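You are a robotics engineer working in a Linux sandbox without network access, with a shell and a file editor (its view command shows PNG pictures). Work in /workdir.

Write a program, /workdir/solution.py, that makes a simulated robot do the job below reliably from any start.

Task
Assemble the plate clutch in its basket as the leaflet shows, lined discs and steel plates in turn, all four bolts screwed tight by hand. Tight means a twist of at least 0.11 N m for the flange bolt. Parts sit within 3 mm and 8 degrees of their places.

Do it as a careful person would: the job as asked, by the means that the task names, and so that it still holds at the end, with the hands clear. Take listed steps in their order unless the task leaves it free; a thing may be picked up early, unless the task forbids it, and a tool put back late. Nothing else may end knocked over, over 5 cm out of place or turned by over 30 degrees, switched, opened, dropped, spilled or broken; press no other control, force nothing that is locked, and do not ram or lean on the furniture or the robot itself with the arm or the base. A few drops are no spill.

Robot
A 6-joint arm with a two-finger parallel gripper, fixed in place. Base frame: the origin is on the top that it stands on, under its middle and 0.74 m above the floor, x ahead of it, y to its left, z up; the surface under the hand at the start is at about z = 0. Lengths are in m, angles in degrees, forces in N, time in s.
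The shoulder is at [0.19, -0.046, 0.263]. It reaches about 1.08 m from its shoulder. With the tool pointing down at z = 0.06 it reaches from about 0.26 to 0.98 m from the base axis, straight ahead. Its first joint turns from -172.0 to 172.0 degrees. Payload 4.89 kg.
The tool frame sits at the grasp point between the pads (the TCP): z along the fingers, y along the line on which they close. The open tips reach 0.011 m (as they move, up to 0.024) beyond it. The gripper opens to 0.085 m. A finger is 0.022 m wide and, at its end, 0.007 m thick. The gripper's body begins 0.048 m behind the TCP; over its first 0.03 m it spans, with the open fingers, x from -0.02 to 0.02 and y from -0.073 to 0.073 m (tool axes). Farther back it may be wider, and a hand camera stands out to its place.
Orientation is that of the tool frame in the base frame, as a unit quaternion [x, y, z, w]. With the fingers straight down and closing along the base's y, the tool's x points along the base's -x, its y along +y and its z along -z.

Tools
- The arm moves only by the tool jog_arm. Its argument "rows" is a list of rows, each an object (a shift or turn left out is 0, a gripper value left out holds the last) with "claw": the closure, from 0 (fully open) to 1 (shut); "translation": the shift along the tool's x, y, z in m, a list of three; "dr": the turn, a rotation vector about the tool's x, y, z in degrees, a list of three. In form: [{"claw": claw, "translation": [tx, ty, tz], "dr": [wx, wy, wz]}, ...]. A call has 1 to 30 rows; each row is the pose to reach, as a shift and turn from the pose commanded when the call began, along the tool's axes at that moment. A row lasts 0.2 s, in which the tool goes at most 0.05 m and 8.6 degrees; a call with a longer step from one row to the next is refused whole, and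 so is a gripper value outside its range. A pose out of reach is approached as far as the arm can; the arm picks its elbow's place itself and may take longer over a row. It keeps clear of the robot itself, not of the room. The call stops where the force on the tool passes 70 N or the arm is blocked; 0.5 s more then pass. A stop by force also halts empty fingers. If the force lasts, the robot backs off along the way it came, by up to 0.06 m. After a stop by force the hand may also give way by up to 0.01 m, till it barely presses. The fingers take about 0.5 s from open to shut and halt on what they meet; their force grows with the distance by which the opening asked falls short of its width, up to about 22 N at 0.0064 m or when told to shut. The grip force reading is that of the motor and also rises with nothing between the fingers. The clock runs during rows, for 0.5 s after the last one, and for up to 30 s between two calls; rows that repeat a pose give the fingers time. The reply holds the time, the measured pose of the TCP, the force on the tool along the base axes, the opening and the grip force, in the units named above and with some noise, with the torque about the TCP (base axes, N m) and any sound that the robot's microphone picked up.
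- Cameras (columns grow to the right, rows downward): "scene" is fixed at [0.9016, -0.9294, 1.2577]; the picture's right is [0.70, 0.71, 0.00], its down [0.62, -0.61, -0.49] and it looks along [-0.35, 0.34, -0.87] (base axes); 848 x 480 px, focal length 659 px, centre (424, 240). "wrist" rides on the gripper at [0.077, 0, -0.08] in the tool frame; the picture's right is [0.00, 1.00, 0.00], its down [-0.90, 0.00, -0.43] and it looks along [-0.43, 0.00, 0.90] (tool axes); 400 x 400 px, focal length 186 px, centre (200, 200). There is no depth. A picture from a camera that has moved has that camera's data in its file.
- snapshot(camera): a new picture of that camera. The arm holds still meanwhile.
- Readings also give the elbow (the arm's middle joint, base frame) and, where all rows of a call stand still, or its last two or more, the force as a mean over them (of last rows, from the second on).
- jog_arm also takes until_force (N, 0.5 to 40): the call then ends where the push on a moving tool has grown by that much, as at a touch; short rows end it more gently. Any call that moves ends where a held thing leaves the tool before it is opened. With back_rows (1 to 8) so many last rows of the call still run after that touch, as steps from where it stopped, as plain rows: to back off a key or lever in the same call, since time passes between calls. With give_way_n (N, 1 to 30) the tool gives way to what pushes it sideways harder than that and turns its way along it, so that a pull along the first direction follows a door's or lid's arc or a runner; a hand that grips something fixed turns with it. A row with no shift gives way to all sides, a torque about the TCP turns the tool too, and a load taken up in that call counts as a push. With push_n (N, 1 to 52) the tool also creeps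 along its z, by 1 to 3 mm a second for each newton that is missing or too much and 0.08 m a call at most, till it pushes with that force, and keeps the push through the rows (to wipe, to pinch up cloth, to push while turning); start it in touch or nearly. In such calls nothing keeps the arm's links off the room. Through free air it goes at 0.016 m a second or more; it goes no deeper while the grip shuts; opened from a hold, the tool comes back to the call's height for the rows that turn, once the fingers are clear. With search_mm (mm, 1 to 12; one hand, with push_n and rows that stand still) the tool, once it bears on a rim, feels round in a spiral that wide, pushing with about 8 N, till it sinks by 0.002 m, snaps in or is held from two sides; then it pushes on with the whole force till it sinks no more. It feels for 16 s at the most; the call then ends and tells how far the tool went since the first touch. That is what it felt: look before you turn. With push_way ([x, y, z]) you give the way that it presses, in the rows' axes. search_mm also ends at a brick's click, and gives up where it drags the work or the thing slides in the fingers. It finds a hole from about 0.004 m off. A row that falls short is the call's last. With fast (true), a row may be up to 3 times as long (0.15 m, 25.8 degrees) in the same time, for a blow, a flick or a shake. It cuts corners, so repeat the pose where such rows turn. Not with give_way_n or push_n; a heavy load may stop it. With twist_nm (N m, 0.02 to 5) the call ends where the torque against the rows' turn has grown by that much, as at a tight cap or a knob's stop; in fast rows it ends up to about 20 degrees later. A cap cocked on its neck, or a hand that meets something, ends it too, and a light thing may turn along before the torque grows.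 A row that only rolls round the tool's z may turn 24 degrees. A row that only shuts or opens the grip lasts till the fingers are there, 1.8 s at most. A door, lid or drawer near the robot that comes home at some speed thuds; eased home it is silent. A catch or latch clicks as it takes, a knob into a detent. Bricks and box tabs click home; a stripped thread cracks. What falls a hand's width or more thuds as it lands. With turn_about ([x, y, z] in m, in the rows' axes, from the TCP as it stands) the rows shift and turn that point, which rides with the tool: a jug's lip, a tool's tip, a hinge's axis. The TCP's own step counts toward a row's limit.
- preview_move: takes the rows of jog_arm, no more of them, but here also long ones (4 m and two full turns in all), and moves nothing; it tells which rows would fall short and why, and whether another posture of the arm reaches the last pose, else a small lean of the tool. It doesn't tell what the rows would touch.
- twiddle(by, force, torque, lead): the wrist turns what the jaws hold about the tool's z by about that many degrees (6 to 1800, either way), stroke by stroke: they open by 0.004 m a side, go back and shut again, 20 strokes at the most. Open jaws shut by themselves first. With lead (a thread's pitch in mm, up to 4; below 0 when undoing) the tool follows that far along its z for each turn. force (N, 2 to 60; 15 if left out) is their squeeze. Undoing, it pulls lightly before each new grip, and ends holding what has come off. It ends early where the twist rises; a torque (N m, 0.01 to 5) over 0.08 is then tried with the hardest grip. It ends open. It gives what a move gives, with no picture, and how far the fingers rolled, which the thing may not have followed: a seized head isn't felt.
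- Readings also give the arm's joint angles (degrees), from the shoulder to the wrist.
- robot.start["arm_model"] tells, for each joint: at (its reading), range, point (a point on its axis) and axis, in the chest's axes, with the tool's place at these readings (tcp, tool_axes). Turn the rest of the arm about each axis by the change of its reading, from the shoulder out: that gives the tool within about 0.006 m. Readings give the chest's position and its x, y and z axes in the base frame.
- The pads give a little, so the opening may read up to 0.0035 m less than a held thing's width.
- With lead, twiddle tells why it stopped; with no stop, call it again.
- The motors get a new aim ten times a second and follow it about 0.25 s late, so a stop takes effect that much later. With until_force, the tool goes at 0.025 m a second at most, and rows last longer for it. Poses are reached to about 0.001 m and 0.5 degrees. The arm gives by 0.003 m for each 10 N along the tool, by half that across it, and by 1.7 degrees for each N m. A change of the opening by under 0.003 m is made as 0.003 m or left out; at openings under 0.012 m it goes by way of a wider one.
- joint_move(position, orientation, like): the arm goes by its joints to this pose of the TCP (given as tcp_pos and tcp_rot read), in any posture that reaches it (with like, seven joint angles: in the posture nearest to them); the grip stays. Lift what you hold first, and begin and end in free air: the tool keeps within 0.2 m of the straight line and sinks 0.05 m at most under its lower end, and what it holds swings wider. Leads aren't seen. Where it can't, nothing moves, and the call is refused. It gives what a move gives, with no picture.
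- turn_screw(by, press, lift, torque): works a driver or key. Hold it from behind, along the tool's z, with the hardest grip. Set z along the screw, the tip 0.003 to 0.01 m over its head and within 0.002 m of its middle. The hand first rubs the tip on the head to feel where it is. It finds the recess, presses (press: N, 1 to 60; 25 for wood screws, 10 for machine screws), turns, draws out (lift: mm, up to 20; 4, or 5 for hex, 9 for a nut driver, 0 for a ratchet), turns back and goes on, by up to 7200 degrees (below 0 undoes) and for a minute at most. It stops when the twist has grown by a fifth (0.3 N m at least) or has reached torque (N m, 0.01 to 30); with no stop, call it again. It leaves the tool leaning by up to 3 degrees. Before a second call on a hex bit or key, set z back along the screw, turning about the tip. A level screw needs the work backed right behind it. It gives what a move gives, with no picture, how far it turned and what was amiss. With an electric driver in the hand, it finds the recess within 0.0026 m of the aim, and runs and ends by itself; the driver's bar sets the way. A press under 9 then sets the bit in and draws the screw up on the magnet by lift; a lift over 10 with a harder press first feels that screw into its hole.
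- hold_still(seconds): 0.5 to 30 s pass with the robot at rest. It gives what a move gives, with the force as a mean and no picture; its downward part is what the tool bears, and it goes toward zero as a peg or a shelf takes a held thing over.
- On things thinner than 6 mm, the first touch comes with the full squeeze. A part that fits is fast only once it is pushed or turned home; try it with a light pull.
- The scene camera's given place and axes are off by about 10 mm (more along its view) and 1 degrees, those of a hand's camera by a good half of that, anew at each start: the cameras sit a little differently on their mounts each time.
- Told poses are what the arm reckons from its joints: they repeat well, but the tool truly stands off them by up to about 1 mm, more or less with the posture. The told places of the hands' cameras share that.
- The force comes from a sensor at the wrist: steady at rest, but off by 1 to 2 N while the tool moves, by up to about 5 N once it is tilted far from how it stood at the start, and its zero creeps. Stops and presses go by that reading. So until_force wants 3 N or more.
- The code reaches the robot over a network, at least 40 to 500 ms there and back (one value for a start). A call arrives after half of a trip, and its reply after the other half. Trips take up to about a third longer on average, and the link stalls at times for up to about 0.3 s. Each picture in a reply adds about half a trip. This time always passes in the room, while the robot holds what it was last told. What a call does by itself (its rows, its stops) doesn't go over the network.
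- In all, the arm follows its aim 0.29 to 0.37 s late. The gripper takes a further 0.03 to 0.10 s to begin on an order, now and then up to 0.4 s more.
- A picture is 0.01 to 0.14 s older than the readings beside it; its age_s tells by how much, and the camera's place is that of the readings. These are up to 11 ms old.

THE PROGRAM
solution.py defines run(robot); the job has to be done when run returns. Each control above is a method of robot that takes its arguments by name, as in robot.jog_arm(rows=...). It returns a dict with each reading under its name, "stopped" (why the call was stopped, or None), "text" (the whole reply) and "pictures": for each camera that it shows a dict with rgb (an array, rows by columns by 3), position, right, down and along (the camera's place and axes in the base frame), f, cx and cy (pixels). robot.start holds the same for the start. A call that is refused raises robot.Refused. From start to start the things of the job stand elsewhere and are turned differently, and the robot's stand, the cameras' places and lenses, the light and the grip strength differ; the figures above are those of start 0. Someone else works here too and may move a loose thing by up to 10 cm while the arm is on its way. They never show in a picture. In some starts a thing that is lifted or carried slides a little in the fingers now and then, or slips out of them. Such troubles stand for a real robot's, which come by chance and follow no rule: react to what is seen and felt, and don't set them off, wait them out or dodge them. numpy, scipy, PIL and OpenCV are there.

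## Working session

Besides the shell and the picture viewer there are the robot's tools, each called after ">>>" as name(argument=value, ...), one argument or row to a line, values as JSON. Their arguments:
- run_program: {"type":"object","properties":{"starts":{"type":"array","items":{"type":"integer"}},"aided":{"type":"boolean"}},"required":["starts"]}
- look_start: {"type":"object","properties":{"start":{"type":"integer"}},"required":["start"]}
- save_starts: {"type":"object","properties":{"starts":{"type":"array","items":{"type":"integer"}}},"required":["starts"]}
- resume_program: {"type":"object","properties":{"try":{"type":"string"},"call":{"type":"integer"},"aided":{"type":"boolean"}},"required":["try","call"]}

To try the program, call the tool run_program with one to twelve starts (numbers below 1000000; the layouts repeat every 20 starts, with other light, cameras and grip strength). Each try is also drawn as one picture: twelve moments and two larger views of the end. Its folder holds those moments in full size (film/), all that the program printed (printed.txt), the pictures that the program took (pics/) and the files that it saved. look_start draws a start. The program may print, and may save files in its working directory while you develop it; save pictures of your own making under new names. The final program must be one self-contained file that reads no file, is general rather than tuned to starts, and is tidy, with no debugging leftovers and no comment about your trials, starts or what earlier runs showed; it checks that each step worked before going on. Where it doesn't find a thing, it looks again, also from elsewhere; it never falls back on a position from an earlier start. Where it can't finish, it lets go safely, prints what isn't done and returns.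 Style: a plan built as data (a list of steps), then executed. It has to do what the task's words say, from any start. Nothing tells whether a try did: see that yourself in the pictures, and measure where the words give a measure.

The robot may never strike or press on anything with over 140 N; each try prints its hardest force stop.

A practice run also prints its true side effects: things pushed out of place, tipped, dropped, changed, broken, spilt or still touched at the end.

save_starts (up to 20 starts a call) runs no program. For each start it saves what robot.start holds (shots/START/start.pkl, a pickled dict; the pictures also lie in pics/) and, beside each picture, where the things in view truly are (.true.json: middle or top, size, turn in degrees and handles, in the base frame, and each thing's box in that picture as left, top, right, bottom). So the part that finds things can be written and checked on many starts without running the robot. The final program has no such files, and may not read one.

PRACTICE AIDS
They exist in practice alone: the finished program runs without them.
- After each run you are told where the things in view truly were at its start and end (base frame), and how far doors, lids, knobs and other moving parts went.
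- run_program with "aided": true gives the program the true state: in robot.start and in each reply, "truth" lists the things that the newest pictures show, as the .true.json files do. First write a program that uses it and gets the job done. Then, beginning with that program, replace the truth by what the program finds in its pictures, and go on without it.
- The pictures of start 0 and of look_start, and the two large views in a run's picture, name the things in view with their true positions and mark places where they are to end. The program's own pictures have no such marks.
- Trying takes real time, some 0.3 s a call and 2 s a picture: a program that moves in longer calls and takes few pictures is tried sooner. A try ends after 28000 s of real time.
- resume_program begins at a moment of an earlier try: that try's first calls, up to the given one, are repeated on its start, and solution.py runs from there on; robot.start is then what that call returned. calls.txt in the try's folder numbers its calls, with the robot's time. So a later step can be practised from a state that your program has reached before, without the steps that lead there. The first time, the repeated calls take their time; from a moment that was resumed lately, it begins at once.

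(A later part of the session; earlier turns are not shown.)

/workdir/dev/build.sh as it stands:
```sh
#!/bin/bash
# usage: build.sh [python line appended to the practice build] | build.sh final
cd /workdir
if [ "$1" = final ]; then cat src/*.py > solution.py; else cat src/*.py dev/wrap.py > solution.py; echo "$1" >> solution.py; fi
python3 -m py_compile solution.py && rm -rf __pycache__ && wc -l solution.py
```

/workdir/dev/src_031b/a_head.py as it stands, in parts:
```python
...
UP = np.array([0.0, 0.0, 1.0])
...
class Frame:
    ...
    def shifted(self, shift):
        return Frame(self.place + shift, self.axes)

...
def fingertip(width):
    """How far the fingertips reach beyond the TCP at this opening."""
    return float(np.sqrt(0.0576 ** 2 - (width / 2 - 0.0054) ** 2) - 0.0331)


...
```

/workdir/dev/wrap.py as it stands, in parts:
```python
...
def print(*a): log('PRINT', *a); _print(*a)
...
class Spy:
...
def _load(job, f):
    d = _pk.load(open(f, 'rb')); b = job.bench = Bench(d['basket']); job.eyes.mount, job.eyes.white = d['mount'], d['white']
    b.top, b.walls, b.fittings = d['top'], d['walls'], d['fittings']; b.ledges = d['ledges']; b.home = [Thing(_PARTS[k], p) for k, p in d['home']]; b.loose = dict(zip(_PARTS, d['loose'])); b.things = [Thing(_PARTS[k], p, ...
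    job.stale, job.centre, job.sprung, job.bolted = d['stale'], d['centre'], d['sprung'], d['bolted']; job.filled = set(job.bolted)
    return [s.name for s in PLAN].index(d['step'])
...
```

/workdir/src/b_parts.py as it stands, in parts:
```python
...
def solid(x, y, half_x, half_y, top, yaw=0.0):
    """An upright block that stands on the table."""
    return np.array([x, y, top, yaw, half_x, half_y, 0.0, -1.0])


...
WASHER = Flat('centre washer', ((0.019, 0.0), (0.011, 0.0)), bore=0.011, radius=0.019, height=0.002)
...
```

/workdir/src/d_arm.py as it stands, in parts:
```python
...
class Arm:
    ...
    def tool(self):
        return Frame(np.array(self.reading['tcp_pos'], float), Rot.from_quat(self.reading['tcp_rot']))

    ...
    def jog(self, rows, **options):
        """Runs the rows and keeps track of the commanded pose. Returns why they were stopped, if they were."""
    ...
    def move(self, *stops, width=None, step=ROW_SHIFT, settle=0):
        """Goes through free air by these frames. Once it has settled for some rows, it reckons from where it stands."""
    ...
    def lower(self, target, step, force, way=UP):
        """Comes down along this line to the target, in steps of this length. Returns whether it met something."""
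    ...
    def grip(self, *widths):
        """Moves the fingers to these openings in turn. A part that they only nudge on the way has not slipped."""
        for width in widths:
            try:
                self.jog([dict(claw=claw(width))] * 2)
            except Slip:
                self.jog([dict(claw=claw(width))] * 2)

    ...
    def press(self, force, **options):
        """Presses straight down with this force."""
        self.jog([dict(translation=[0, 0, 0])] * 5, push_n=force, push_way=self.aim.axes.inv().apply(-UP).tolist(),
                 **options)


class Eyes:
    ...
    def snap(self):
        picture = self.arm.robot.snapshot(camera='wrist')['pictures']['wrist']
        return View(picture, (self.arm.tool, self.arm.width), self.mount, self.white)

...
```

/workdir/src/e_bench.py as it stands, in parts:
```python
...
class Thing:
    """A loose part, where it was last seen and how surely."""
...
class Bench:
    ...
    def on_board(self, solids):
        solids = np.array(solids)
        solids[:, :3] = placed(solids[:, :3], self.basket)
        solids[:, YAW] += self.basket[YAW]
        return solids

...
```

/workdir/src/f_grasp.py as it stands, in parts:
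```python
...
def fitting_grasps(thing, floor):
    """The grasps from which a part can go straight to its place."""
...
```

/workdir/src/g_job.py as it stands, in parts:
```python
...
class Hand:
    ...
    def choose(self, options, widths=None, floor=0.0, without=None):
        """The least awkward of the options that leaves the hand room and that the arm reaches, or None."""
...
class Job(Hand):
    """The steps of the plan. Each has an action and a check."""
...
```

```bash
cd /workdir; for r in 145 155 143; do echo == $r; grep -A6 -E '^# take centre w' runs/033_start$r/log.txt | grep -E 'take|until|g[0-9]+ *$|PRINT' | awk '/take/{print; next} {print "   ", $0}' | grep -vE ' (10[0-9]|16[0-9])\.[0-9 ]\]' | cut -c1-150 | head -34; done; grep -l 'centre washer: the' runs/0[23]*/log.txt
```

```text
== 145
# take centre washer [ 546.6 -380.    21.     0.2    0.     0. ] awk 0.0 side 0 tilt 0 room 10.0
    30 t53 13 [ 545.4 -380.    76.5] s0 l0 j129 F [-0.2, -0.1, 0.3] Tz 0.01 w47.2 g0
    32 t54 1 [ 546.7 -379.3   76.6] s0 l0 j129 F [-0.4, -0.5, 0.2] Tz 0.02 w47.2 g0
    33 t57 8 until=4.0 [ 547.  -379.6   40. ] s0 l0 j129 F [-0.4, -0.4, 0.0] Tz 0.02 w47.2 g0
    34 t59 2 [ 547.  -379.5   40. ] s0 l0 j129 F [-0.6, -0.3, 0.4] Tz 0.01 w38.2 g22
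# take centre washer [ 350.4 -428.1   59.    -0.    19.6   46.5] awk 0.0 side 108 tilt 0 room 10.0
    50 t94 20 [ 350.1 -428.1  125.8] s107 l0 j2 F [-0.1, -0.3, 0.3] Tz 0.0 w46.8 g0
    51 t97 8 until=4.0 [ 350.3 -428.3   90.2] s107 l0 j2 F [0.1, -0.5, 0.4] Tz 0.02 w46.8 g0
    53 t101 2 [ 350.9 -428.5   90.9] s108 l0 j1 F [-0.3, -0.7, 0.3] Tz 0.0 w30.2 g0
    54 t102 2 [ 350.9 -428.5   90.9] s108 l0 j1 F [-0.4, -0.7, 0.0] Tz -0.01 w48.2 g0
# take centre washer [ 349.9 -430.4   58.5   -0.     9.4   47.4] awk 0.0 side -82 tilt 0 room 10.0
    83 t172 18 [ 350.9 -430.6  125.7] s-81 l0 j-169 F [-0.2, -0.7, 0.0] Tz 0.01 w47.2 g0
    84 t173 1 [ 349.8 -429.8  126. ] s-81 l0 j-170 F [-0.3, -0.6, 0.4] Tz 0.0 w47.2 g0
    85 t176 8 until=4.0 [ 349.7 -430.1   90.5] s-82 l0 j-170 F [0.2, -0.4, 0.1] Tz 0.01 w47.2 g0
# take centre washer [ 350.6 -431.    58.6   -0.    28.    40.8] awk 0.8 side -61 tilt 12 room 10.0
    116 t246 15 [ 347.2 -424.3  128.2] s-62 l12 j170 F [-0.8, -0.4, 0.0] Tz 0.06 w46.8 g0
    117 t248 1 [ 346.3 -423.8  128.1] s-62 l12 j170 F [-0.9, -0.7, 0.0] Tz 0.06 w46.8 g0
    118 t250 8 until=4.0 [ 346.7 -424.    92.4] s-62 l12 j170 F [-1.1, -0.1, 0.1] Tz 0.07 w46.8 g0
    119 t252 2 [ 346.7 -424.    92.3] s-62 l12 j170 F [-1.3, -0.1, 0.0] Tz 0.06 w29.9 g0
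    120 t253 2 [ 346.7 -424.    92.3] s-62 l12 j170 F [-1.0, -0.1, 0.1] Tz 0.06 w47.9 g0
# take centre washer [ 350.6 -431.    58.3    0.    27.9   40.1] awk 0.8 side 119 tilt 12 room 10.0
    148 t318 22 [ 346.8 -423.6  127.5] s119 l12 j-11 F [-0.6, -0.7, 0.2] Tz 0.05 w46.8 g0
    149 t320 8 until=4.0 [ 346.4 -424.3   92. ] s119 l12 j-11 F [-1.0, -0.2, 0.3] Tz 0.05 w46.8 g0
    150 t322 2 [ 346.3 -424.2   91.9] s119 l12 j-11 F [-1.1, -0.2, 0.1] Tz 0.05 w29.9 g0
    151 t323 2 [ 346.4 -424.2   91.9] s119 l12 j-11 F [-1.1, -0.2, 0.1] Tz 0.06 w47.9 g0
    PRINT centre washer: the fingers do not hold the centre washer
# take centre washer [ 350.  -431.4   59.1   -0.    30.1   39.4] awk 0.0 side -59 tilt 0 room 10.0
    179 t384 14 [ 350.4 -431.8  126.2] s-59 l0 j168 F [-0.3, -0.2, 0.2] Tz 0.01 w46.8 g0
    180 t387 8 until=4.0 [ 349.2 -431.4   90.1] s-59 l0 j168 F [-0.1, -0.7, 0.3] Tz 0.0 w46.8 g0
    181 t389 2 [ 349.5 -431.2   90. ] s-59 l0 j168 F [0.2, -0.1, 0.1] Tz 0.01 w30.2 g0
    182 t391 2 [ 349.5 -431.2   90. ] s-59 l0 j168 F [-0.4, -0.6, 0.3] Tz 0.02 w48.2 g0
    PRINT centre washer: the fingers do not hold the centre washer
# take centre washer [ 354.3 -436.1   56.9    0.    25.4   30.1] awk 0.0 side -53 tilt 0 room 7.4
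    210 t449 14 [ 354.7 -435.7  110.7] s-54 l0 j163 F [0.0, -0.4, 0.4] Tz -0.01 w47.2 g0
== 155
# take centre washer [ 546.3 -328.8   21.     0.2    0.     0. ] awk 0.0 side 0 tilt 0 room 10.0
    30 t48 13 [ 544.7 -328.    76.4] s0 l0 j132 F [-0.5, 0.4, 0.9] Tz 0.0 w47.1 g0
    32 t49 1 [ 546.2 -329.5   76.3] s0 l0 j132 F [-0.2, 0.5, 0.9] Tz 0.0 w47.1 g0
    33 t51 8 until=4.0 [ 546.5 -329.5   39.4] s0 l0 j132 F [0.1, -0.2, 1.0] Tz 0.0 w47.1 g0
    34 t53 2 [ 546.6 -329.6   39.4] s0 l0 j132 F [0.9, 0.0, 0.7] Tz -0.01 w38.1 g40
# take centre washer [ 351.1 -378.1   59.7   -0.    24.8   44.9] awk 0.0 side 113 tilt 0 room 10.0
    50 t86 20 [ 351.  -377.9  126.3] s113 l0 j-2 F [0.2, 0.3, 1.1] Tz 0.0 w48.4 g0
    51 t88 8 until=4.0 [ 351.3 -377.9   90.4] s113 l0 j-2 F [0.1, -0.2, 0.7] Tz 0.01 w48.4 g0
    52 t90 2 [ 351.5 -378.5   92.4] s113 l0 j-2 F [-0.6, 0.4, 7.4] Tz 0.0 w27.9 g6
    53 t92 2 [ 351.7 -378.5   93.2] s113 l0 j-2 F [-0.4, 0.5, 0.7] Tz -0.01 w48.4 g0
    PRINT centre washer: the fingers do not hold the centre washer
# take centre washer [ 349.9 -379.2   58.6    0.    13.    46. ] awk 0.8 side -78 tilt 12 room 10.0
    82 t155 19 [ 348.7 -371.3  127.8] s-78 l12 j-170 F [0.6, 0.1, 0.8] Tz -0.01 w47.1 g0
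    83 t158 8 until=4.0 [ 347.8 -371.4   91.8] s-78 l12 j-170 F [0.1, -0.5, 0.6] Tz 0.02 w47.1 g0
    84 t159 2 [ 347.8 -371.7   91.8] s-78 l12 j-170 F [0.3, -0.1, 0.8] Tz 0.01 w30.4 g0
    85 t160 2 [ 347.8 -371.6   91.7] s-78 l12 j-170 F [0.4, -0.3, 0.6] Tz 0.01 w48.4 g0
# take centre washer [ 349.  -380.    58.9    0.    16.6   44.7] awk 0.8 side 106 tilt 12 room 10.0
    114 t222 20 [ 346.4 -371.5  128.7] s106 l12 j5 F [0.5, 0.0, 0.2] Tz -0.02 w47.1 g0
    115 t223 1 [ 347.4 -372.3  128.6] s106 l12 j5 F [0.1, -0.4, 0.9] Tz 0.0 w47.1 g0
    116 t225 8 until=4.0 [ 346.8 -373.    91.2] s106 l12 j5 F [0.4, -0.4, 0.3] Tz 0.0 w47.1 g0
    117 t227 2 [ 346.8 -372.9   91.2] s106 l12 j5 F [0.4, -0.3, 0.6] Tz 0.0 w30.4 g1
    118 t228 2 [ 346.8 -372.9   91.2] s106 l12 j5 F [0.4, -0.3, 0.3] Tz -0.01 w48.4 g0
# take centre washer [ 348.6 -380.4   58.9    0.    17.3   44.4] awk 0.8 side 107 tilt 12 room 10.0
    146 t289 20 [ 350.9 -387.9  128. ] s107 l12 j4 F [0.0, 0.1, 1.0] Tz -0.01 w47.1 g0
    147 t291 8 until=4.0 [ 350.9 -388.    91.8] s107 l12 j4 F [-0.2, 0.7, 1.3] Tz -0.01 w47.1 g0
    148 t293 2 [ 350.9 -387.9   91.7] s107 l12 j4 F [0.1, 0.5, 1.4] Tz -0.01 w30.4 g0
    149 t294 2 [ 350.9 -388.    91.7] s107 l12 j4 F [-0.2, 0.4, 1.4] Tz -0.01 w48.4 g0
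    PRINT centre washer: the fingers do not hold the centre washer
# take centre washer [ 348.7 -380.8   58.7   -0.    17.5   41.8] awk 0.0 side 109 tilt 0 room 10.0
    177 t355 20 [ 348.3 -380.6  126.3] s108 l0 j2 F [-0.1, -0.3, 0.8] Tz 0.01 w47.1 g0
    178 t357 8 until=4.0 [ 348.3 -380.9   90. ] s109 l0 j2 F [-0.2, 0.5, 0.5] Tz 0.0 w47.1 g0
    179 t359 2 [ 348.8 -381.1   92.1] s109 l0 j2 F [1.3, 1.9, 7.8] Tz -0.02 w28.5 g7
    180 t361 2 [ 349.3 -381.    93.3] s109 l0 j2 F [0.1, 0.6, 0.4] Tz -0.02 w48.4 g0
    PRINT centre washer: the fingers do not hold the centre washer
== 143
# take centre washer [ 497.7 -379.6   21.     0.3    0.     0. ] awk 0.0 side 0 tilt 0 room 10.0
    30 t49 13 [ 497.  -378.9   77.1] s0 l0 j125 F [0.3, -0.1, -0.1] Tz 0.02 w47.3 g0
    32 t50 1 [ 497.8 -379.7   77.2] s0 l0 j125 F [-0.3, -0.3, -0.3] Tz 0.02 w47.3 g0
    33 t52 8 until=4.0 [ 497.9 -379.8   38.7] s0 l0 j125 F [0.5, 0.4, 0.2] Tz 0.03 w47.3 g0
    34 t55 2 [ 497.9 -379.8   39. ] s0 l0 j125 F [0.3, 0.1, 0.5] Tz 0.03 w38.0 g23
# take centre washer [ 259.7 -419.8   46.5    0.     0.     0. ] awk 1.0 side 5 tilt 0 room 2.6
    52 t88 8 until=4.0 [ 263.7 -418.9   68.1] s5 l0 j94 F [0.4, -0.3, 0.1] Tz 0.02 w46.7 g0
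    53 t89 2 [ 263.9 -419.9   70. ] s5 l0 j94 F [-0.5, 0.0, 6.1] Tz 0.0 w30.7 g1
    54 t92 2 [ 264.  -419.7   70.3] s5 l0 j94 F [-0.1, -0.2, -0.9] Tz 0.01 w48.4 g0
# take centre washer [ 260.1 -423.4   46.5    0.     0.     0. ] awk 1.0 side -165 tilt 0 room 2.5
    84 t151 8 until=4.0 [ 263.7 -422.4   68.2] s-165 l0 j-96 F [0.5, -0.9, -0.2] Tz 0.02 w47.3 g0
    85 t153 2 [ 264.  -422.7   70.2] s-165 l0 j-96 F [0.0, 0.3, 5.5] Tz 0.0 w29.6 g0
    86 t155 2 [ 264.  -422.5   70.3] s-165 l0 j-96 F [-0.1, -0.5, -0.3] Tz 0.0 w48.4 g0
# take centre washer [ 260.3 -423.8   46.5    0.     0.     0. ] awk 1.9 side 10 tilt 0 room 4.7
    116 t217 8 until=4.0 [ 267.4 -422.6   67.7] s10 l0 j90 F [0.1, -0.3, -0.4] Tz 0.01 w47.3 g0
    117 t219 2 [ 267.5 -423.1   70.3] s10 l0 j90 F [1.8, -0.3, 5.4] Tz 0.03 w30.4 g0
    118 t221 2 [ 267.5 -423.1   70.5] s10 l0 j90 F [0.6, -0.7, -0.4] Tz 0.01 w48.1 g0
    PRINT centre washer: the fingers do not hold the centre washer
# take centre washer [ 260.9 -427.5   46.5    0.     0.     0. ] awk 1.0 side 20 tilt 0 room 2.8
    147 t279 8 until=4.0 [ 265.1 -425.9   66.8] s20 l0 j79 F [-0.2, -0.8, 0.0] Tz 0.03 w46.7 g0
    148 t281 2 [ 264.9 -425.9   70.3] s20 l0 j79 F [0.9, 0.2, 4.7] Tz 0.03 w29.9 g0
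    149 t283 2 [ 264.9 -425.8   70.4] s20 l0 j79 F [0.0, -0.3, -1.0] Tz 0.01 w48.1 g0
    PRINT centre washer: the fingers do not hold the centre washer
# take centre washer [ 262.6 -432.8   46.5   -0.     0.     0. ] awk 1.9 side 25 tilt 0 room 4.5
    178 t342 8 until=4.0 [ 269.6 -429.7   67.5] s25 l0 j75 F [-0.4, 0.2, -0.1] Tz 0.02 w46.7 g0
    179 t344 2 [ 270.  -430.5   69.9] s25 l0 j75 F [1.3, 0.3, 7.5] Tz 0.02 w30.7 g1
    180 t346 2 [ 270.  -430.4   70.2] s25 l0 j75 F [-0.1, -0.5, -0.3] Tz 0.0 w48.1 g0
    PRINT centre washer: the fingers do not hold the centre washer
# take centre washer [ 264.2 -437.2   46.5    0.     0.     0. ] awk 1.9 side 30 tilt 0 room 3.1
    209 t402 8 until=4.0 [ 271.  -433.8   68.2] s30 l0 j70 F [-0.4, -0.2, -0.3] Tz 0.02 w47.3 g0
    211 t404 2 [ 271.  -433.5   70.2] s30 l0 j70 F [-0.2, -0.2, 0.3] Tz 0.0 w30.7 g0
    212 t406 2 [ 271.  -433.5   70.2] s30 l0 j70 F [-0.2, -0.7, -0.7] Tz -0.01 w48.7 g0
# take centre washer [ 262.3 -434.    46.5   -0.     0.     0. ] awk 1.9 side -150 tilt 0 room 4.1
    242 t466 8 until=4.0 [ 268.9 -430.6   68.3] s-150 l0 j-110 F [0.1, -0.3, -0.2] Tz 0.02 w47.3 g0
runs/026_start117/log.txt
runs/031_start125/log.txt
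runs/031_start137/log.txt
runs/033_start141/log.txt
runs/033_start143/log.txt
runs/033_start145/log.txt
runs/033_start147/log.txt
runs/033_start155/log.txt
```

```bash
cd /workdir; for r in 026_start117 031_start125 031_start137; do echo == $r; sed -n '/STEP centre washer/,/STEP splined/p' runs/$r/log.txt | grep -vE 'SNAP|preview|# things| (18[89]|19[01])\.[0-9 ]\] s' | cut -c1-170 | head -48; done
```

```text
== 026_start117
#### STEP centre washer 12
# survey
PRINT centre washer: no centre washer is within reach
30 t58 13 [ 170.5 -415.3  125.8] s0 l0 j86 F [0.2, 0.2, 0.1] Tz 0.01 w50.1 g0
# check False [] []
# survey
32 t59 1 [ 170.5 -415.5  164.9] s0 l0 j86 F [0.3, -0.1, -0.5] Tz -0.01 w50.1 g0
# take centre washer [ 446.7 -379.9   21.     6.7    0.     0. ] awk 0.0 side 37 tilt 0 room 2.5
50 t94 13 [ 446.5 -379.9   74.3] s37 l0 j84 F [0.2, 0.0, -0.1] Tz 0.02 w50.1 g0
# confirm [ 446.4 -380.1   21.    26.5    0.     0. ] err [-0.6 -0.1  0. ] yaw -63.5 tilt 0
52 t96 3 [ 446.5 -379.9   74.3] s56 l0 j65 F [0.3, -0.4, 0.0] Tz 0.02 w50.1 g0
53 t98 7 until=4.0 [ 446.5 -380.2   40.3] s56 l0 j65 F [0.4, 0.2, 0.2] Tz 0.0 w50.1 g0
54 t100 2 [ 446.8 -380.6   45.1] s56 l0 j65 F [-0.6, -0.5, 9.3] Tz -0.01 w29.1 g4
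# abandon
55 t102 2 [ 446.8 -380.4   45.4] s56 l1 j65 F [0.1, -0.2, -0.3] Tz -0.01 w48.3 g0
PRINT centre washer: the fingers do not hold the centre washer
56 t104 5 [ 445.7 -380.   165.4] s56 l0 j65 F [0.4, -0.1, -0.6] Tz 0.0 w48.3 g0
57 t107 11 [ 169.  -415.2  125.5] s0 l0 j86 F [0.2, -0.1, 0.1] Tz 0.01 w48.3 g0
# check False [] []
# survey
59 t108 1 [ 168.8 -415.4  164.3] s0 l0 j86 F [0.2, -0.1, -0.3] Tz -0.01 w48.3 g0
PRINT centre washer: no centre washer is within reach
77 t144 13 [ 169.7 -416.1  125.7] s0 l0 j86 F [0.3, 0.2, 0.2] Tz 0.01 w50.4 g0
# check False [] []
# survey
79 t146 1 [ 169.6 -415.4  165.1] s0 l0 j86 F [0.3, 0.0, -0.3] Tz -0.02 w50.4 g0
# take centre washer [ 449.9 -382.3   21.    -7.6    0.     0. ] awk 0.0 side 37 tilt 0 room 2.3
97 t182 13 [ 450.5 -381.4   76.6] s37 l0 j84 F [0.6, 0.2, 0.1] Tz 0.04 w50.4 g0
# confirm [ 450.1 -382.4   21.    14.2    0.     0. ] err [-0.9 -0.4  0. ] yaw -77.8 tilt 0
99 t184 3 [ 450.2 -383.2   76.6] s59 l0 j62 F [0.2, 0.0, -0.1] Tz -0.01 w50.4 g0
100 t187 8 until=4.0 [ 450.3 -382.6   40.4] s59 l0 j62 F [0.8, 0.2, 0.9] Tz 0.0 w50.4 g0
101 t189 2 [ 450.6 -383.6   43.5] s59 l0 j62 F [1.3, -0.2, 1.8] Tz 0.01 w29.7 g0 stopped in row 2: the held thing left the tool; the commanded pose is 
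PRINT centre washer: the part slipped out of the fingers
102 t191 5 [ 449.9 -382.9  164.3] s59 l0 j62 F [0.9, 0.4, -0.6] Tz 0.0 w29.7 g0
103 t194 12 [ 169.  -415.7  124.9] s1 l0 j86 F [0.4, 0.0, 0.2] Tz 0.01 w50.4 g0
# check False [] []
# survey
105 t196 1 [ 168.9 -415.2  164.6] s1 l0 j86 F [0.2, 0.3, -0.6] Tz -0.01 w50.4 g0
PRINT centre washer: no centre washer is within reach
123 t233 13 [ 170.4 -414.8  125.7] s0 l0 j87 F [0.4, 0.2, 0.0] Tz 0.01 w50.4 g0
# check False [] []
# survey
125 t234 1 [ 170.4 -414.1  165. ] s0 l0 j87 F [0.7, -0.2, -0.8] Tz -0.01 w50.4 g0
PRINT centre washer: no centre washer is within reach
143 t271 13 [ 170.8 -415.1  124.1] s1 l0 j86 F [0.3, 0.2, 0.3] Tz 0.01 w50.4 g0
# check False [] []
145 t273 2 [ 170.7 -414.9  165.3] s0 l0 j86 F [0.3, 0.2, 0.0] Tz 0.0 w50.4 g0
146 t275 6 [ 170.9 -414.6  300.3] s1 l0 j86 F [0.5, 0.4, -0.3] Tz -0.01 w50.4 g0
== 031_start125
#### STEP centre washer 12
# survey
# take centre washer [ 546.3 -380.8   21.    -0.1    0.     0. ] awk 0.0 side -0 tilt 0 room 10.0
30 t61 13 [ 547.1 -381.    75.9] s-0 l0 j130 F [-0.1, 0.2, 0.7] Tz 0.02 w49.9 g0
# confirm [ 546.  -380.2   21.    -0.1    0.     0. ] err [-1.  -0.2  0. ] yaw -90.1 tilt 0
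32 t63 1 [ 546.1 -380.5   75.7] s-0 l0 j130 F [-0.1, 0.3, 0.3] Tz 0.02 w49.9 g0
33 t65 8 until=4.0 [ 546.  -380.6   40.7] s-0 l0 j130 F [0.0, 0.1, 0.1] Tz 0.02 w49.9 g0
34 t67 2 [ 545.9 -380.6   40.6] s-0 l0 j130 F [0.2, 0.0, 0.2] Tz 0.03 w38.1 g24
35 t69 5 [ 545.9 -380.4  164.9] s-0 l0 j130 F [0.7, -0.1, -1.1] Tz 0.01 w38.1 g24
# insert centre washer [   0.1    0.    19.6   -0.    -0.  -180. ]
37 t72 9 [ 345.7 -414.9  141.8] s-0 l0 j109 F [0.8, -0.8, 0.6] Tz 0.01 w38.1 g23
# held [-0.  -0.4  0.2 -0.   0.   0. ] err [-1.2 -0.3  0.4] yaw -90.1 tilt 1
39 t76 11 until=3.0 [ 346.8 -415.4   91.2] s-0 l0 j109 F [-0.7, 0.2, 0.2] Tz 0.02 w30.4 g0 stopped in row 11: the held thing left the tool; the commanded pose is
PRINT centre washer: the part slipped out of the fingers
40 t77 3 [ 346.5 -415.2  165. ] s-0 l0 j109 F [-0.3, 0.0, -1.3] Tz 0.0 w30.4 g0
41 t79 6 [ 269.  -415.3  124.4] s-0 l0 j100 F [-0.7, 0.0, -0.6] Tz 0.04 w50.4 g0
# centre None  set()
# check True [([0.347, -0.413, 0.063], 35)] []
#### STEP splined centre 42
== 031_start137
#### STEP centre washer 12
# survey
# take centre washer [ 447.9 -380.4   21.    -0.5    0.     0. ] awk 0.0 side -0 tilt 0 room 4.7
30 t68 13 [ 447.2 -380.1   76.2] s-1 l0 j122 F [0.5, 1.0, 0.5] Tz 0.01 w50.2 g0
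# confirm [ 447.  -379.7   21.    -0.5    0.     0. ] err [-0.   0.3  0. ] yaw -90.5 tilt 0
32 t71 8 until=4.0 [ 447.3 -379.6   40.9] s-0 l0 j121 F [0.3, 0.7, 0.1] Tz 0.0 w50.2 g0
33 t73 2 [ 447.4 -379.7   41.1] s-0 l0 j121 F [0.0, 1.2, 3.0] Tz 0.0 w38.0 g25
34 t76 5 [ 447.2 -379.2  164.4] s-0 l0 j121 F [0.7, 1.1, -0.2] Tz -0.01 w30.4 g0 stopped in row 5: the held thing left the tool; the commanded pose is 
PRINT centre washer: the part slipped out of the fingers
35 t77 1 [ 447.4 -379.2  165. ] s-0 l0 j122 F [0.8, 0.5, 0.1] Tz -0.02 w30.4 g0
36 t80 11 [ 169.4 -414.2  124.7] s-1 l0 j87 F [-0.1, 0.6, 0.9] Tz 0.02 w50.5 g0
# check False [] []
# survey
38 t82 1 [ 169.6 -413.5  165.6] s-1 l0 j87 F [0.4, 0.8, -0.2] Tz -0.02 w50.5 g0
# take centre washer [ 447.3 -382.2   21.    -0.5    0.     0. ] awk 0.0 side -15 tilt 0 room 3.5
56 t122 13 [ 448.  -382.    76.5] s-16 l0 j137 F [0.3, 0.4, 0.9] Tz 0.02 w50.5 g0
# confirm [ 446.2 -381.2   21.    -0.5    0.     0. ] err [0.2 0.8 0. ] yaw -94.5 tilt 0
58 t124 1 [ 446.  -381.2   76.3] s-15 l0 j136 F [0.3, 0.6, 0.6] Tz -0.01 w50.5 g0
59 t127 8 until=4.0 [ 446.2 -381.5   39.9] s-15 l0 j136 F [0.4, 0.3, 1.0] Tz 0.0 w50.5 g0
60 t129 2 [ 446.2 -381.6   40. ] s-15 l0 j136 F [0.6, 0.4, 1.1] Tz 0.01 w37.6 g25
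61 t131 5 [ 446.1 -381.9  164.9] s-15 l0 j136 F [-0.1, 1.0, 0.1] Tz -0.02 w37.6 g24
# insert centre washer [ -0.1   0.   19.  -14.7  -0.1 179.5]
63 t135 9 [ 246.9 -415.4  141.3] s0 l1 j97 F [0.4, 1.0, 1.2] Tz 0.01 w37.6 g24
# held [ 1.7  0.7  1.8  0.  -0.2 -0. ] err [1.4 0.5 1.1] yaw -95.1 tilt 1
65 t137 1 [ 245.6 -415.4  141.4] s0 l1 j97 F [0.6, 1.0, 0.3] Tz 0.0 w37.6 g25
66 t140 11 until=3.0 [ 245.7 -415.7   88.8] s0 l1 j97 F [0.5, 0.1, 0.4] Tz 0.01 w37.6 g24
67 t142 19 until=3.5 [ 246.2 -415.8   85.6] s0 l1 j97 F [1.1, 0.6, 0.4] Tz 0.0 w37.6 g24 stopped in row 5: the force on the tool changed by as much as was aske
68 t165 5 push_=5.0 searc=3 [ 246.2 -415.5   67.9] s0 l0 j97 F [2.3, 1.4, 1.0] Tz -0.01 w37.6 g24 the tool went since the first touch: [0.0, -0.0003, -0.0012]
69 t167 2 [ 246.1 -415.5   68.9] s0 l0 j97 F [0.3, 1.0, 0.1] Tz -0.01 w48.6 g0
70 t169 4 [ 246.  -415.1  145.9] s0 l0 j97 F [0.4, 0.6, -0.3] Tz -0.03 w48.6 g0
# inserted
71 t171 6 [ 169.8 -413.8  125.9] s-1 l0 j87 F [0.1, 0.4, 0.6] Tz 0.01 w48.6 g0
# centre None  set()
# check True [([0.247, -0.415, 0.047], 0)] []
#### STEP splined centre 72
```

```bash
cd /workdir; cat > dev/x1.py <<'E'
def run(robot):
    robot = Spy(robot); job = Job(robot); _load(job, '/workdir/runs/033_start141/state01.pkl'); arm, b = job.arm, job.bench
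    b.walls = b.on_board([solid(-0.5, 0, 0.01, 0.01, 0.01)])
    def where():
        job.eyes.snap(); t = [t for t in Spy.truth if t['name'] == 'centre washer'][0]; return np.array([*t['centre'], 0, 0, 0]), t['tilt']
    def go(name, dz, close):
        pose, tilt = where(); pose[Z] = 0.0465; th = Thing(WASHER, pose)
        o = job.choose(fitting_grasps(th, 0.0455), floor=0.0455, without=th)
        arm.move(o.frame.shifted(0.02 * UP), width=0.047, settle=2)
        arm.lower(o.frame.shifted(dz * UP), 0.005, 4.0); arm.jog([dict(translation=[0,0,0])]*2)
        z0 = arm.tool.place[Z]; out = []
        try:
            close(out); w = arm.width
            arm.move(arm.aim.shifted(0.006 * UP), step=0.003, settle=2)
        except Slip: out.append('slip')
        p2, t2 = where()
        print(name, 'z0 %.1f' % (z0 * 1000), out, 'w %.1f' % (arm.width * 1000), 'moved', ((p2 - pose)[:3] * 1000).round(), t2)
        arm.move(o.frame.shifted(0.002 * UP), step=0.003); arm.grip(0.047); arm.move(arm.aim.shifted(0.025 * UP), settle=1)
    def rec(out): out.append('%.1f/%.1f/%.0f' % (arm.width * 1000, arm.tool.place[Z] * 1000, arm.reading['ft_force'][2]))
    def stages(*ws):
        def f(out):
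            for w in ws: arm.grip(w); rec(out)
        return f
    def pressed(n, *ws):
        def f(out):
            arm.press(n); rec(out)
            for w in ws: arm.grip(w); rec(out)
        return f
    go('slow', -0.001, stages(0.0435, 0.04, 0.0368))
    go('slow hi', 0.0, stages(0.0435, 0.04, 0.0368))
    go('slow lo', -0.002, stages(0.0435, 0.04, 0.0368, 0.033))
    go('p5', -0.001, pressed(5, 0.041, 0.0365, 0.03))
    go('p15', -0.001, pressed(15, 0.041, 0.0365, 0.03))
    go('p30', -0.001, pressed(30, 0.041, 0.0365, 0.03))
E
dev/build.sh "$(cat dev/x1.py)"; sed -n 48,52p runs/033_start141/calls.txt | cut -c1-150
```

```text
2008 solution.py
48 82.9 s snapshot
49 93.2 s preview_move
50 96.1 s jog_arm
51 98.7 s jog_arm
52 100.3 s jog_arm
```

>>> resume_program(
  try="033_start141",
  call=50,
  aided=true,
)

```text
start 141: the program ran to its end; ended at 221 s after 87 calls; force stops 0; side effects: none; picture: runs/034_start141/film.png
truly, at the start (base frame, m): centre washer middle [0.497, -0.38, 0.021], turned 90.0 degrees; splined centre middle [0.467, -0.485, 0.032], turned 90.0 degrees; lined disc middle [0.287, -0.626, 0.026], turned 90.0 degrees; toothed steel plate middle [0.287, -0.204, 0.025], turned 90.0 degrees; lined disc middle [0.287, -0.77, 0.026], turned 90.0 degrees; toothed steel plate middle [0.287, -0.06, 0.025], turned 90.0 degrees; lined disc middle [0.457, -0.626, 0.026], turned 90.0 degrees; toothed steel plate middle [0.457, -0.204, 0.025], turned 90.0 degrees; lined disc middle [0.457, -0.77, 0.026], turned 90.0 degrees; push piece middle [0.445, -0.341, 0.03], turned 142.0 degrees; spring cover middle [0.457, -0.06, 0.027], turned 90.0 degrees; blue spring middle [0.374, -0.525, 0.027], turned 90.0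 degrees; blue spring middle [0.316, -0.534, 0.027], turned -163.0 degrees; blue spring middle [0.278, -0.525, 0.027], turned 90.0 degrees; blue spring middle [0.238, -0.537, 0.027], turned 143.0 degrees; flange bolt middle [0.399, -0.343, 0.022], turned -62.0 degrees
truly, at the end (base frame, m): centre washer middle [0.337, -0.416, 0.046], turned 90.0 degrees; splined centre middle [0.467, -0.485, 0.032], turned 90.0 degrees; lined disc middle [0.287, -0.626, 0.026], turned 90.0 degrees; toothed steel plate middle [0.287, -0.204, 0.025], turned 90.0 degrees; lined disc middle [0.287, -0.77, 0.026], turned 90.0 degrees; toothed steel plate middle [0.287, -0.06, 0.025], turned 90.0 degrees; lined disc middle [0.457, -0.626, 0.026], turned 90.0 degrees; toothed steel plate middle [0.457, -0.204, 0.025], turned 90.0 degrees; lined disc middle [0.457, -0.77, 0.026], turned 90.0 degrees; push piece middle [0.445, -0.341, 0.03], turned 142.0 degrees; spring cover middle [0.457, -0.06, 0.027], turned 90.0 degrees; blue spring middle [0.374, -0.525, 0.027], turned 90.0 degrees; blue spring middle [0.316, -0.534, 0.027], turned -163.0 degrees; blue spring middle [0.278, -0.525, 0.027], turned 90.0 degrees; blue spring middle [0.238, -0.537, 0.027], turned 143.0 degrees; flange bolt middle [0.399, -0.343, 0.022], turned -62.0 degrees
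slow z0 68.4 ['43.6/68.3/-1', '39.6/68.3/-1', '37.6/68.5/0'] w 37.6 moved [0. 0. 4.] 0
slow hi z0 69.0 ['43.1/68.9/-0', '40.5/68.9/-1', '37.6/68.9/-0'] w 37.2 moved [ 0.  1. -1.] 0
slow lo z0 67.5 ['43.1/67.7/0', '40.7/68.4/5', '37.2/69.0/6', '34.1/70.1/8'] w 33.7 moved [ 0.  3. -1.] 0
p5 z0 68.3 ['48.0/66.7/6', '41.6/67.6/7', '34.8/70.2/13', '29.7/70.9/0'] w 29.7 moved [ 0.  0. -1.] 0
p15 z0 67.4 ['47.5/66.9/17', '40.0/67.9/17', '36.7/69.5/-0', '29.7/70.9/4'] w 29.7 moved [ 0. -1. -1.] 0
p30 z0 67.7 ['45.1/67.1/30', '43.6/67.7/30', '43.1/68.0/30', '27.9/71.0/42'] w 27.3 moved [ 1. -2. -1.] 0
```

```bash
cd /workdir; for r in 145 149; do echo == $r; sed -n '/STEP splined/,$p' runs/033_start$r/log.txt | grep -E '^(#|PRINT)|preview' | grep -v '# things' | cut -c1-250 | head -16; done; sed -n '/STEP centre washer/,/STEP splined/p' runs/033_start149/log.txt | grep -E '^(#|PRINT)' | grep -v '# things'|  cut -c1-200;  sed -n '/STEP splined/,/STEP lined/p' runs/031_start125/log.txt | cut -c1-170
```

```text
== 145
#### STEP splined centre 225
226 preview every row is in reach
# take splined centre [ 517.2 -484.7   32.     0.2    0.     0. ] awk 0.0 side 0 tilt 0 room 10.0
# confirm [ 517.3 -484.4   32.     0.6    0.     0. ] err [0.3 0.6 0. ] yaw 0.6 tilt 0
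# insert splined centre [  -0.5    0.    12.2    0.2    0.  -179.7]
235 preview every row is in reach
# DROP splined centre off 15
PRINT splined centre: dropped on purpose
# check False [([0.347, -0.423, 0.083], 19)] []
# search basket
# astray [(array([ 347. , -422.1,   82.7,    0.4,    0.5,   17.7]), 0.72, 'err [-0.   0.9 -0.3] yaw 0.4 tilt 19')] [([0.347, -0.423, 0.083], 19)]
PRINT splined centre: no splined centre is within reach
# check False [([0.347, -0.423, 0.083], 19)] []
# survey 2
# search basket
# astray [(array([ 347. , -422.2,   82.6,    0.4,    0.4,   17.8]), 0.71, 'err [-0.   0.8 -0.4] yaw 0.4 tilt 19')] [([0.347, -0.423, 0.083], 19)]
== 149
#### STEP splined centre 42
43 preview every row is in reach
# take splined centre [ 467.  -484.3   32.    -0.9    0.     0. ] awk 0.0 side -1 tilt 0 room 10.0
# confirm [ 467.  -484.1   32.    -0.3    0.     0. ] err [-0.   0.9  0. ] yaw -0.3 tilt 0
# insert splined centre [   0.3    0.    11.8   -0.4    0.1 -179.7]
52 preview every row is in reach
# DROP splined centre off 12
PRINT splined centre: dropped on purpose
# check False [([0.29, -0.422, 0.084], 19)] []
# search basket
# astray [(array([ 289.7, -420.9,   83.3,   -1.7,  -13.2,   13.9]), 0.64, 'err [-0.3  1.1 -0.7] yaw -3.7 tilt 19')] [([0.29, -0.422, 0.084], 19)]
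PRINT splined centre: no splined centre is within reach
# check False [([0.29, -0.422, 0.084], 19)] []
# survey 2
# search basket
# astray [(array([ 289.9, -420.8,   83.2,   -1.7,  -12.8,   13.7]), 0.64, 'err [-0.1  1.2 -0.8] yaw -3.7 tilt 19')] [([0.29, -0.422, 0.084], 19)]
#### STEP centre washer 12
# survey 2
# take centre washer [ 497.2 -379.2   21.    -0.3    0.     0. ] awk 0.0 side -0 tilt 0 room 10.0
# confirm [ 497.2 -379.    21.    -0.3    0.     0. ] err [0.2 1.  0. ] yaw -90.3 tilt 0
# insert centre washer [  -0.     0.    18.9   -0.4    0.1 -179.9]
# DROP centre washer off 1
PRINT centre washer: dropped on purpose
# centre None  set()
# check True [([0.297, -0.414, 0.063], 32)] []
#### STEP splined centre 42
#### STEP splined centre 42
# survey
43 t81 1 [ 269.1 -415.   165.5] s-0 l0 j100 F [0.9, 0.2, -0.9] Tz -0.01 w50.4 g0
44 t84 9 [ 298.8 -715.3  190.1] s-0 l0 j98 F [0.0, 0.6, 0.0] Tz 0.0 w85.1 g0
45 SNAP
46 t86 7 [ 299.1 -515.3  190.8] s-0 l0 j101 F [-0.6, 0.3, -0.8] Tz 0.0 w85.1 g0
47 SNAP
48 t89 7 [ 299.5 -315.4  189.5] s-0 l0 j108 F [-0.2, -0.4, -0.8] Tz 0.03 w85.1 g0
49 SNAP
50 t92 7 [ 298.7 -115.4  189.8] s-0 l0 j124 F [0.4, -0.3, 0.1] Tz 0.0 w85.1 g0
51 SNAP
52 t94 6 [ 470.4 -115.   190.2] s-0 l0 j146 F [-0.8, -0.2, 0.1] Tz -0.01 w85.1 g0
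53 SNAP
54 t97 7 [ 469.4 -315.5  190.3] s-0 l0 j127 F [-0.4, -0.4, -0.4] Tz 0.02 w85.1 g0
55 SNAP
56 t99 7 [ 470.1 -516.2  189.4] s-0 l0 j117 F [0.4, -0.3, -1.1] Tz 0.02 w85.1 g0
57 SNAP
58 t102 7 [ 469.4 -714.8  190.8] s-0 l0 j110 F [0.7, 0.1, 0.2] Tz 0.03 w85.1 g0
59 SNAP
# things lined  [506, -770, 26, 0, 0] 0.80 | lined  [336, -770, 26, 0, 0] 0.72 | lined  [506, -627, 26, 0, 0] 0.82 | lined  [336, -627, 26, 0, 0] 0.80 | spring [506, -61,
60 preview every row is in reach
# take splined centre [ 516.1 -485.3   32.     0.7    0.     0. ] awk 0.0 side 1 tilt 0 room 10.0
61 t118 11 [ 515.5 -485.5   78.8] s1 l0 j121 F [0.6, 0.1, -0.5] Tz 0.02 w38.5 g0
62 SNAP
# confirm [ 516.3 -485.3   32.     0.1    0.     0. ] err [-0.7 -0.3  0. ] yaw 0.1 tilt 0
63 t119 1 [ 516.2 -485.8   78.7] s0 l0 j122 F [-0.4, 0.7, -0.7] Tz 0.02 w38.5 g0
64 t122 7 until=4.0 [ 516.2 -485.1   43.9] s-0 l0 j122 F [-0.4, 1.1, 0.2] Tz 0.03 w38.5 g0
65 t123 2 [ 516.2 -485.    43.9] s-0 l0 j122 F [-0.2, 0.7, 0.2] Tz 0.03 w30.4 g0
66 t125 2 [ 516.1 -485.    43.9] s-0 l0 j122 F [-0.7, 1.7, 1.0] Tz 0.02 w27.5 g24
67 t126 5 [ 515.7 -485.5  164.5] s-0 l0 j122 F [0.3, 0.3, -3.0] Tz 0.01 w27.5 g24
# insert splined centre [  0.2   0.   11.9  -0.1   0.1 179.8]
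68 preview every row is in reach
69 t129 9 [ 345.9 -415.6  134.3] s-0 l0 j109 F [0.4, -0.2, -1.9] Tz 0.05 w27.5 g24
70 SNAP
# held [-0.6 -0.5 -0.1  0.  -0.   0. ] err [-1.5 -0.1  0.3] yaw 0.1 tilt 0
71 t131 1 [ 347.  -415.   134.5] s-0 l0 j109 F [0.1, -0.4, -2.1] Tz 0.02 w27.5 g24
72 t133 7 until=3.0 [ 346.8 -414.8  103.8] s-0 l0 j110 F [-0.2, -0.4, -1.9] Tz 0.03 w27.5 g24
73 t135 19 until=3.5 [ 346.7 -415.2  101.8] s-0 l0 j110 F [0.1, 0.1, -2.8] Tz 0.03 w27.5 g24 stopped in row 4: the force on the tool changed by as much as was aske
74 t142 5 push_=12.0 searc=3 [ 346.9 -415.6   77.7] s0 l1 j109 F [-0.1, -0.1, -1.7] Tz 0.03 w27.5 g24 the tool went since the first touch: [0.0, -0.0003, -0.0241] stopped
75 t144 2 [ 346.9 -415.6   77.8] s0 l1 j109 F [-0.4, -0.3, 0.0] Tz 0.03 w36.1 g0
76 t145 3 [ 346.7 -415.4  144.7] s0 l1 j109 F [0.0, -0.2, -0.5] Tz 0.01 w36.3 g0
# inserted
77 t148 6 [ 268.9 -415.4  125. ] s-0 l0 j100 F [0.1, 0.2, 0.5] Tz 0.03 w49.9 g0
78 SNAP
# centre [ 345.9 -415.6   68.     1.7    0.     0. ] err [-1.1 -0.6  0. ] yaw -0.3 tilt 0 set()
# check True [([0.347, -0.415, 0.068], 0)] []
#### STEP lined disc 1 78
```

```bash
cd /workdir; cat > dev/x1.py <<'E'
def run(robot):
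    robot = Spy(robot); job = Job(robot); _load(job, '/workdir/runs/033_start141/state01.pkl'); arm, b = job.arm, job.bench
    b.walls = b.on_board([solid(-0.5, 0, 0.01, 0.01, 0.01)])
    def where():
        job.eyes.snap(); t = [t for t in Spy.truth if t['name'] == 'centre washer'][0]; return np.array([*t['centre'], 0, 0, 0]), t['tilt']
    def go(c, ws):
        pose, tilt = where(); pose[Z] = 0.0465; th = Thing(WASHER, pose)
        o = job.choose(fitting_grasps(th, 0.0455), floor=0.0455, without=th)
        arm.move(o.frame.shifted(0.01 * UP), width=0.047, settle=2)
        arm.lower(o.frame.shifted(-0.006 * UP), 0.001, 3.0)
        floor = arm.tool.place[Z] - fingertip(arm.width); f0 = arm.reading['ft_force'][2]
        want = floor + fingertip(0.0376) + c; errs = []
        for _ in range(6):
            arm.move(arm.aim.shifted((want - arm.tool.place[Z]) * UP), arm.aim.shifted((want - arm.tool.place[Z]) * UP))
            errs.append(round((arm.tool.place[Z] - want) * 1000, 1))
            if abs(errs[-1]) < 0.15: break
        out = []
        def rec(): out.append('%.1f/%.1f/%.0f' % (arm.width * 1000, arm.tool.place[Z] * 1000, arm.reading['ft_force'][2]))
        try:
            for w in ws: arm.grip(w); rec()
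            arm.move(arm.aim.shifted(0.01 * UP), step=0.005, settle=2); rec()
            arm.grip(0.03); rec()
        except Slip: out.append('slip')
        p2, t2 = where()
        print('c %.1f floor %.1f f %.0f' % (c * 1000, floor * 1000, f0), errs, *out, 'moved', ((p2 - pose)[:3] * 1000).round(), t2)
        if arm.width > 0.034: arm.move(o.frame.shifted(0.002 * UP), step=0.003)
        arm.grip(0.047); arm.move(arm.aim.shifted(0.025 * UP), settle=1)
    for c in (0.0002, 0.0005, -0.0001, 0.0008, -0.0004): go(c, (0.041, 0.0365))
    for c in (0.0002, 0.0005, -0.0001): go(c, (0.03,))
E
dev/build.sh "$(cat dev/x1.py)"
```

```text
2003 solution.py
```

>>> resume_program(
  try="033_start141",
  call=50,
  aided=true,
)

```text
start 141: the program ran to its end; ended at 269 s after 121 calls; force stops 0; side effects: none; picture: runs/035_start141/film.png
truly, at the start (base frame, m): centre washer middle [0.497, -0.38, 0.021], turned 90.0 degrees; splined centre middle [0.467, -0.485, 0.032], turned 90.0 degrees; lined disc middle [0.287, -0.626, 0.026], turned 90.0 degrees; toothed steel plate middle [0.287, -0.204, 0.025], turned 90.0 degrees; lined disc middle [0.287, -0.77, 0.026], turned 90.0 degrees; toothed steel plate middle [0.287, -0.06, 0.025], turned 90.0 degrees; lined disc middle [0.457, -0.626, 0.026], turned 90.0 degrees; toothed steel plate middle [0.457, -0.204, 0.025], turned 90.0 degrees; lined disc middle [0.457, -0.77, 0.026], turned 90.0 degrees; push piece middle [0.445, -0.341, 0.03], turned 142.0 degrees; spring cover middle [0.457, -0.06, 0.027], turned 90.0 degrees; blue spring middle [0.374, -0.525, 0.027], turned 90.0 degrees; blue spring middle [0.316, -0.534, 0.027], turned -163.0 degrees; blue spring middle [0.278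, -0.525, 0.027], turned 90.0 degrees; blue spring middle [0.238, -0.537, 0.027], turned 143.0 degrees; flange bolt middle [0.399, -0.343, 0.022], turned -62.0 degrees
truly, at the end (base frame, m): centre washer middle [0.338, -0.414, 0.046], turned 90.0 degrees; splined centre middle [0.467, -0.485, 0.032], turned 90.0 degrees; lined disc middle [0.287, -0.626, 0.026], turned 90.0 degrees; toothed steel plate middle [0.287, -0.204, 0.025], turned 90.0 degrees; lined disc middle [0.287, -0.77, 0.026], turned 90.0 degrees; toothed steel plate middle [0.287, -0.06, 0.025], turned 90.0 degrees; lined disc middle [0.457, -0.626, 0.026], turned 90.0 degrees; toothed steel plate middle [0.457, -0.204, 0.025], turned 90.0 degrees; lined disc middle [0.457, -0.77, 0.026], turned 90.0 degrees; push piece middle [0.445, -0.341, 0.03], turned 142.0 degrees; spring cover middle [0.457, -0.06, 0.027], turned 90.0 degrees; blue spring middle [0.374, -0.525, 0.027], turned 90.0 degrees; blue spring middle [0.316, -0.534, 0.027], turned -163.0 degrees; blue spring middle [0.278, -0.525, 0.027], turned 90.0 degrees; blue spring middle [0.238, -0.537, 0.027], turned 143.0 degrees; flange bolt middle [0.399, -0.343, 0.022], turned -62.0 degrees
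c 0.2 floor 45.6 f 0 [np.float64(-0.6), np.float64(0.3), np.float64(0.3), np.float64(0.3), np.float64(-0.7), np.float64(0.3)] 40.7/69.0/-0 37.2/69.3/1 36.7/78.6/-0 29.9/78.6/0 moved [ 0.  1. -1.] 0
c 0.5 floor 45.2 f 1 [np.float64(0.6), np.float64(-0.8), np.float64(0.5), np.float64(0.5), np.float64(-0.7), np.float64(0.5)] 40.7/69.0/-0 37.2/69.3/0 36.7/78.5/-0 29.7/78.4/0 moved [ 0.  0. -1.] 0
c -0.1 floor 45.6 f 1 [np.float64(-0.4), np.float64(-0.4), np.float64(0.6), np.float64(0.5), np.float64(-0.6), np.float64(-0.5)] 40.7/68.7/-1 36.7/69.1/1 36.7/78.5/-1 29.7/78.5/-1 moved [ 0.  1. -1.] 0
c 0.8 floor 45.5 f 1 [np.float64(-0.1)] 40.7/69.1/-1 36.7/69.4/1 36.7/79.0/-0 29.7/79.0/-0 moved [ 0.  0. -1.] 0
c -0.4 floor 45.4 f 1 [np.float64(0.1)] 40.7/68.0/0 37.2/69.0/2 36.7/77.6/-1 29.7/77.6/-1 moved [ 0.  1. -1.] 0
c 0.2 floor 45.7 f 0 [np.float64(-0.6), np.float64(0.3), np.float64(0.2), np.float64(0.2), np.float64(0.2), np.float64(-0.8)] 30.4/70.7/6 30.4/78.6/-0 30.4/78.6/-0 moved [ 0.  0. -1.] 0
c 0.5 floor 45.6 f 1 [np.float64(-0.1)] 30.4/70.8/5 30.4/78.4/-1 30.4/78.4/-1 moved [ 0.  0. -1.] 0
c -0.1 floor 45.5 f 0 [np.float64(-0.3), np.float64(-0.3), np.float64(0.6), np.float64(-0.6), np.float64(0.6), np.float64(0.6)] 29.9/70.8/6 29.9/78.2/-0 29.9/78.2/-0 moved [ 0.  2. -1.] 0
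```

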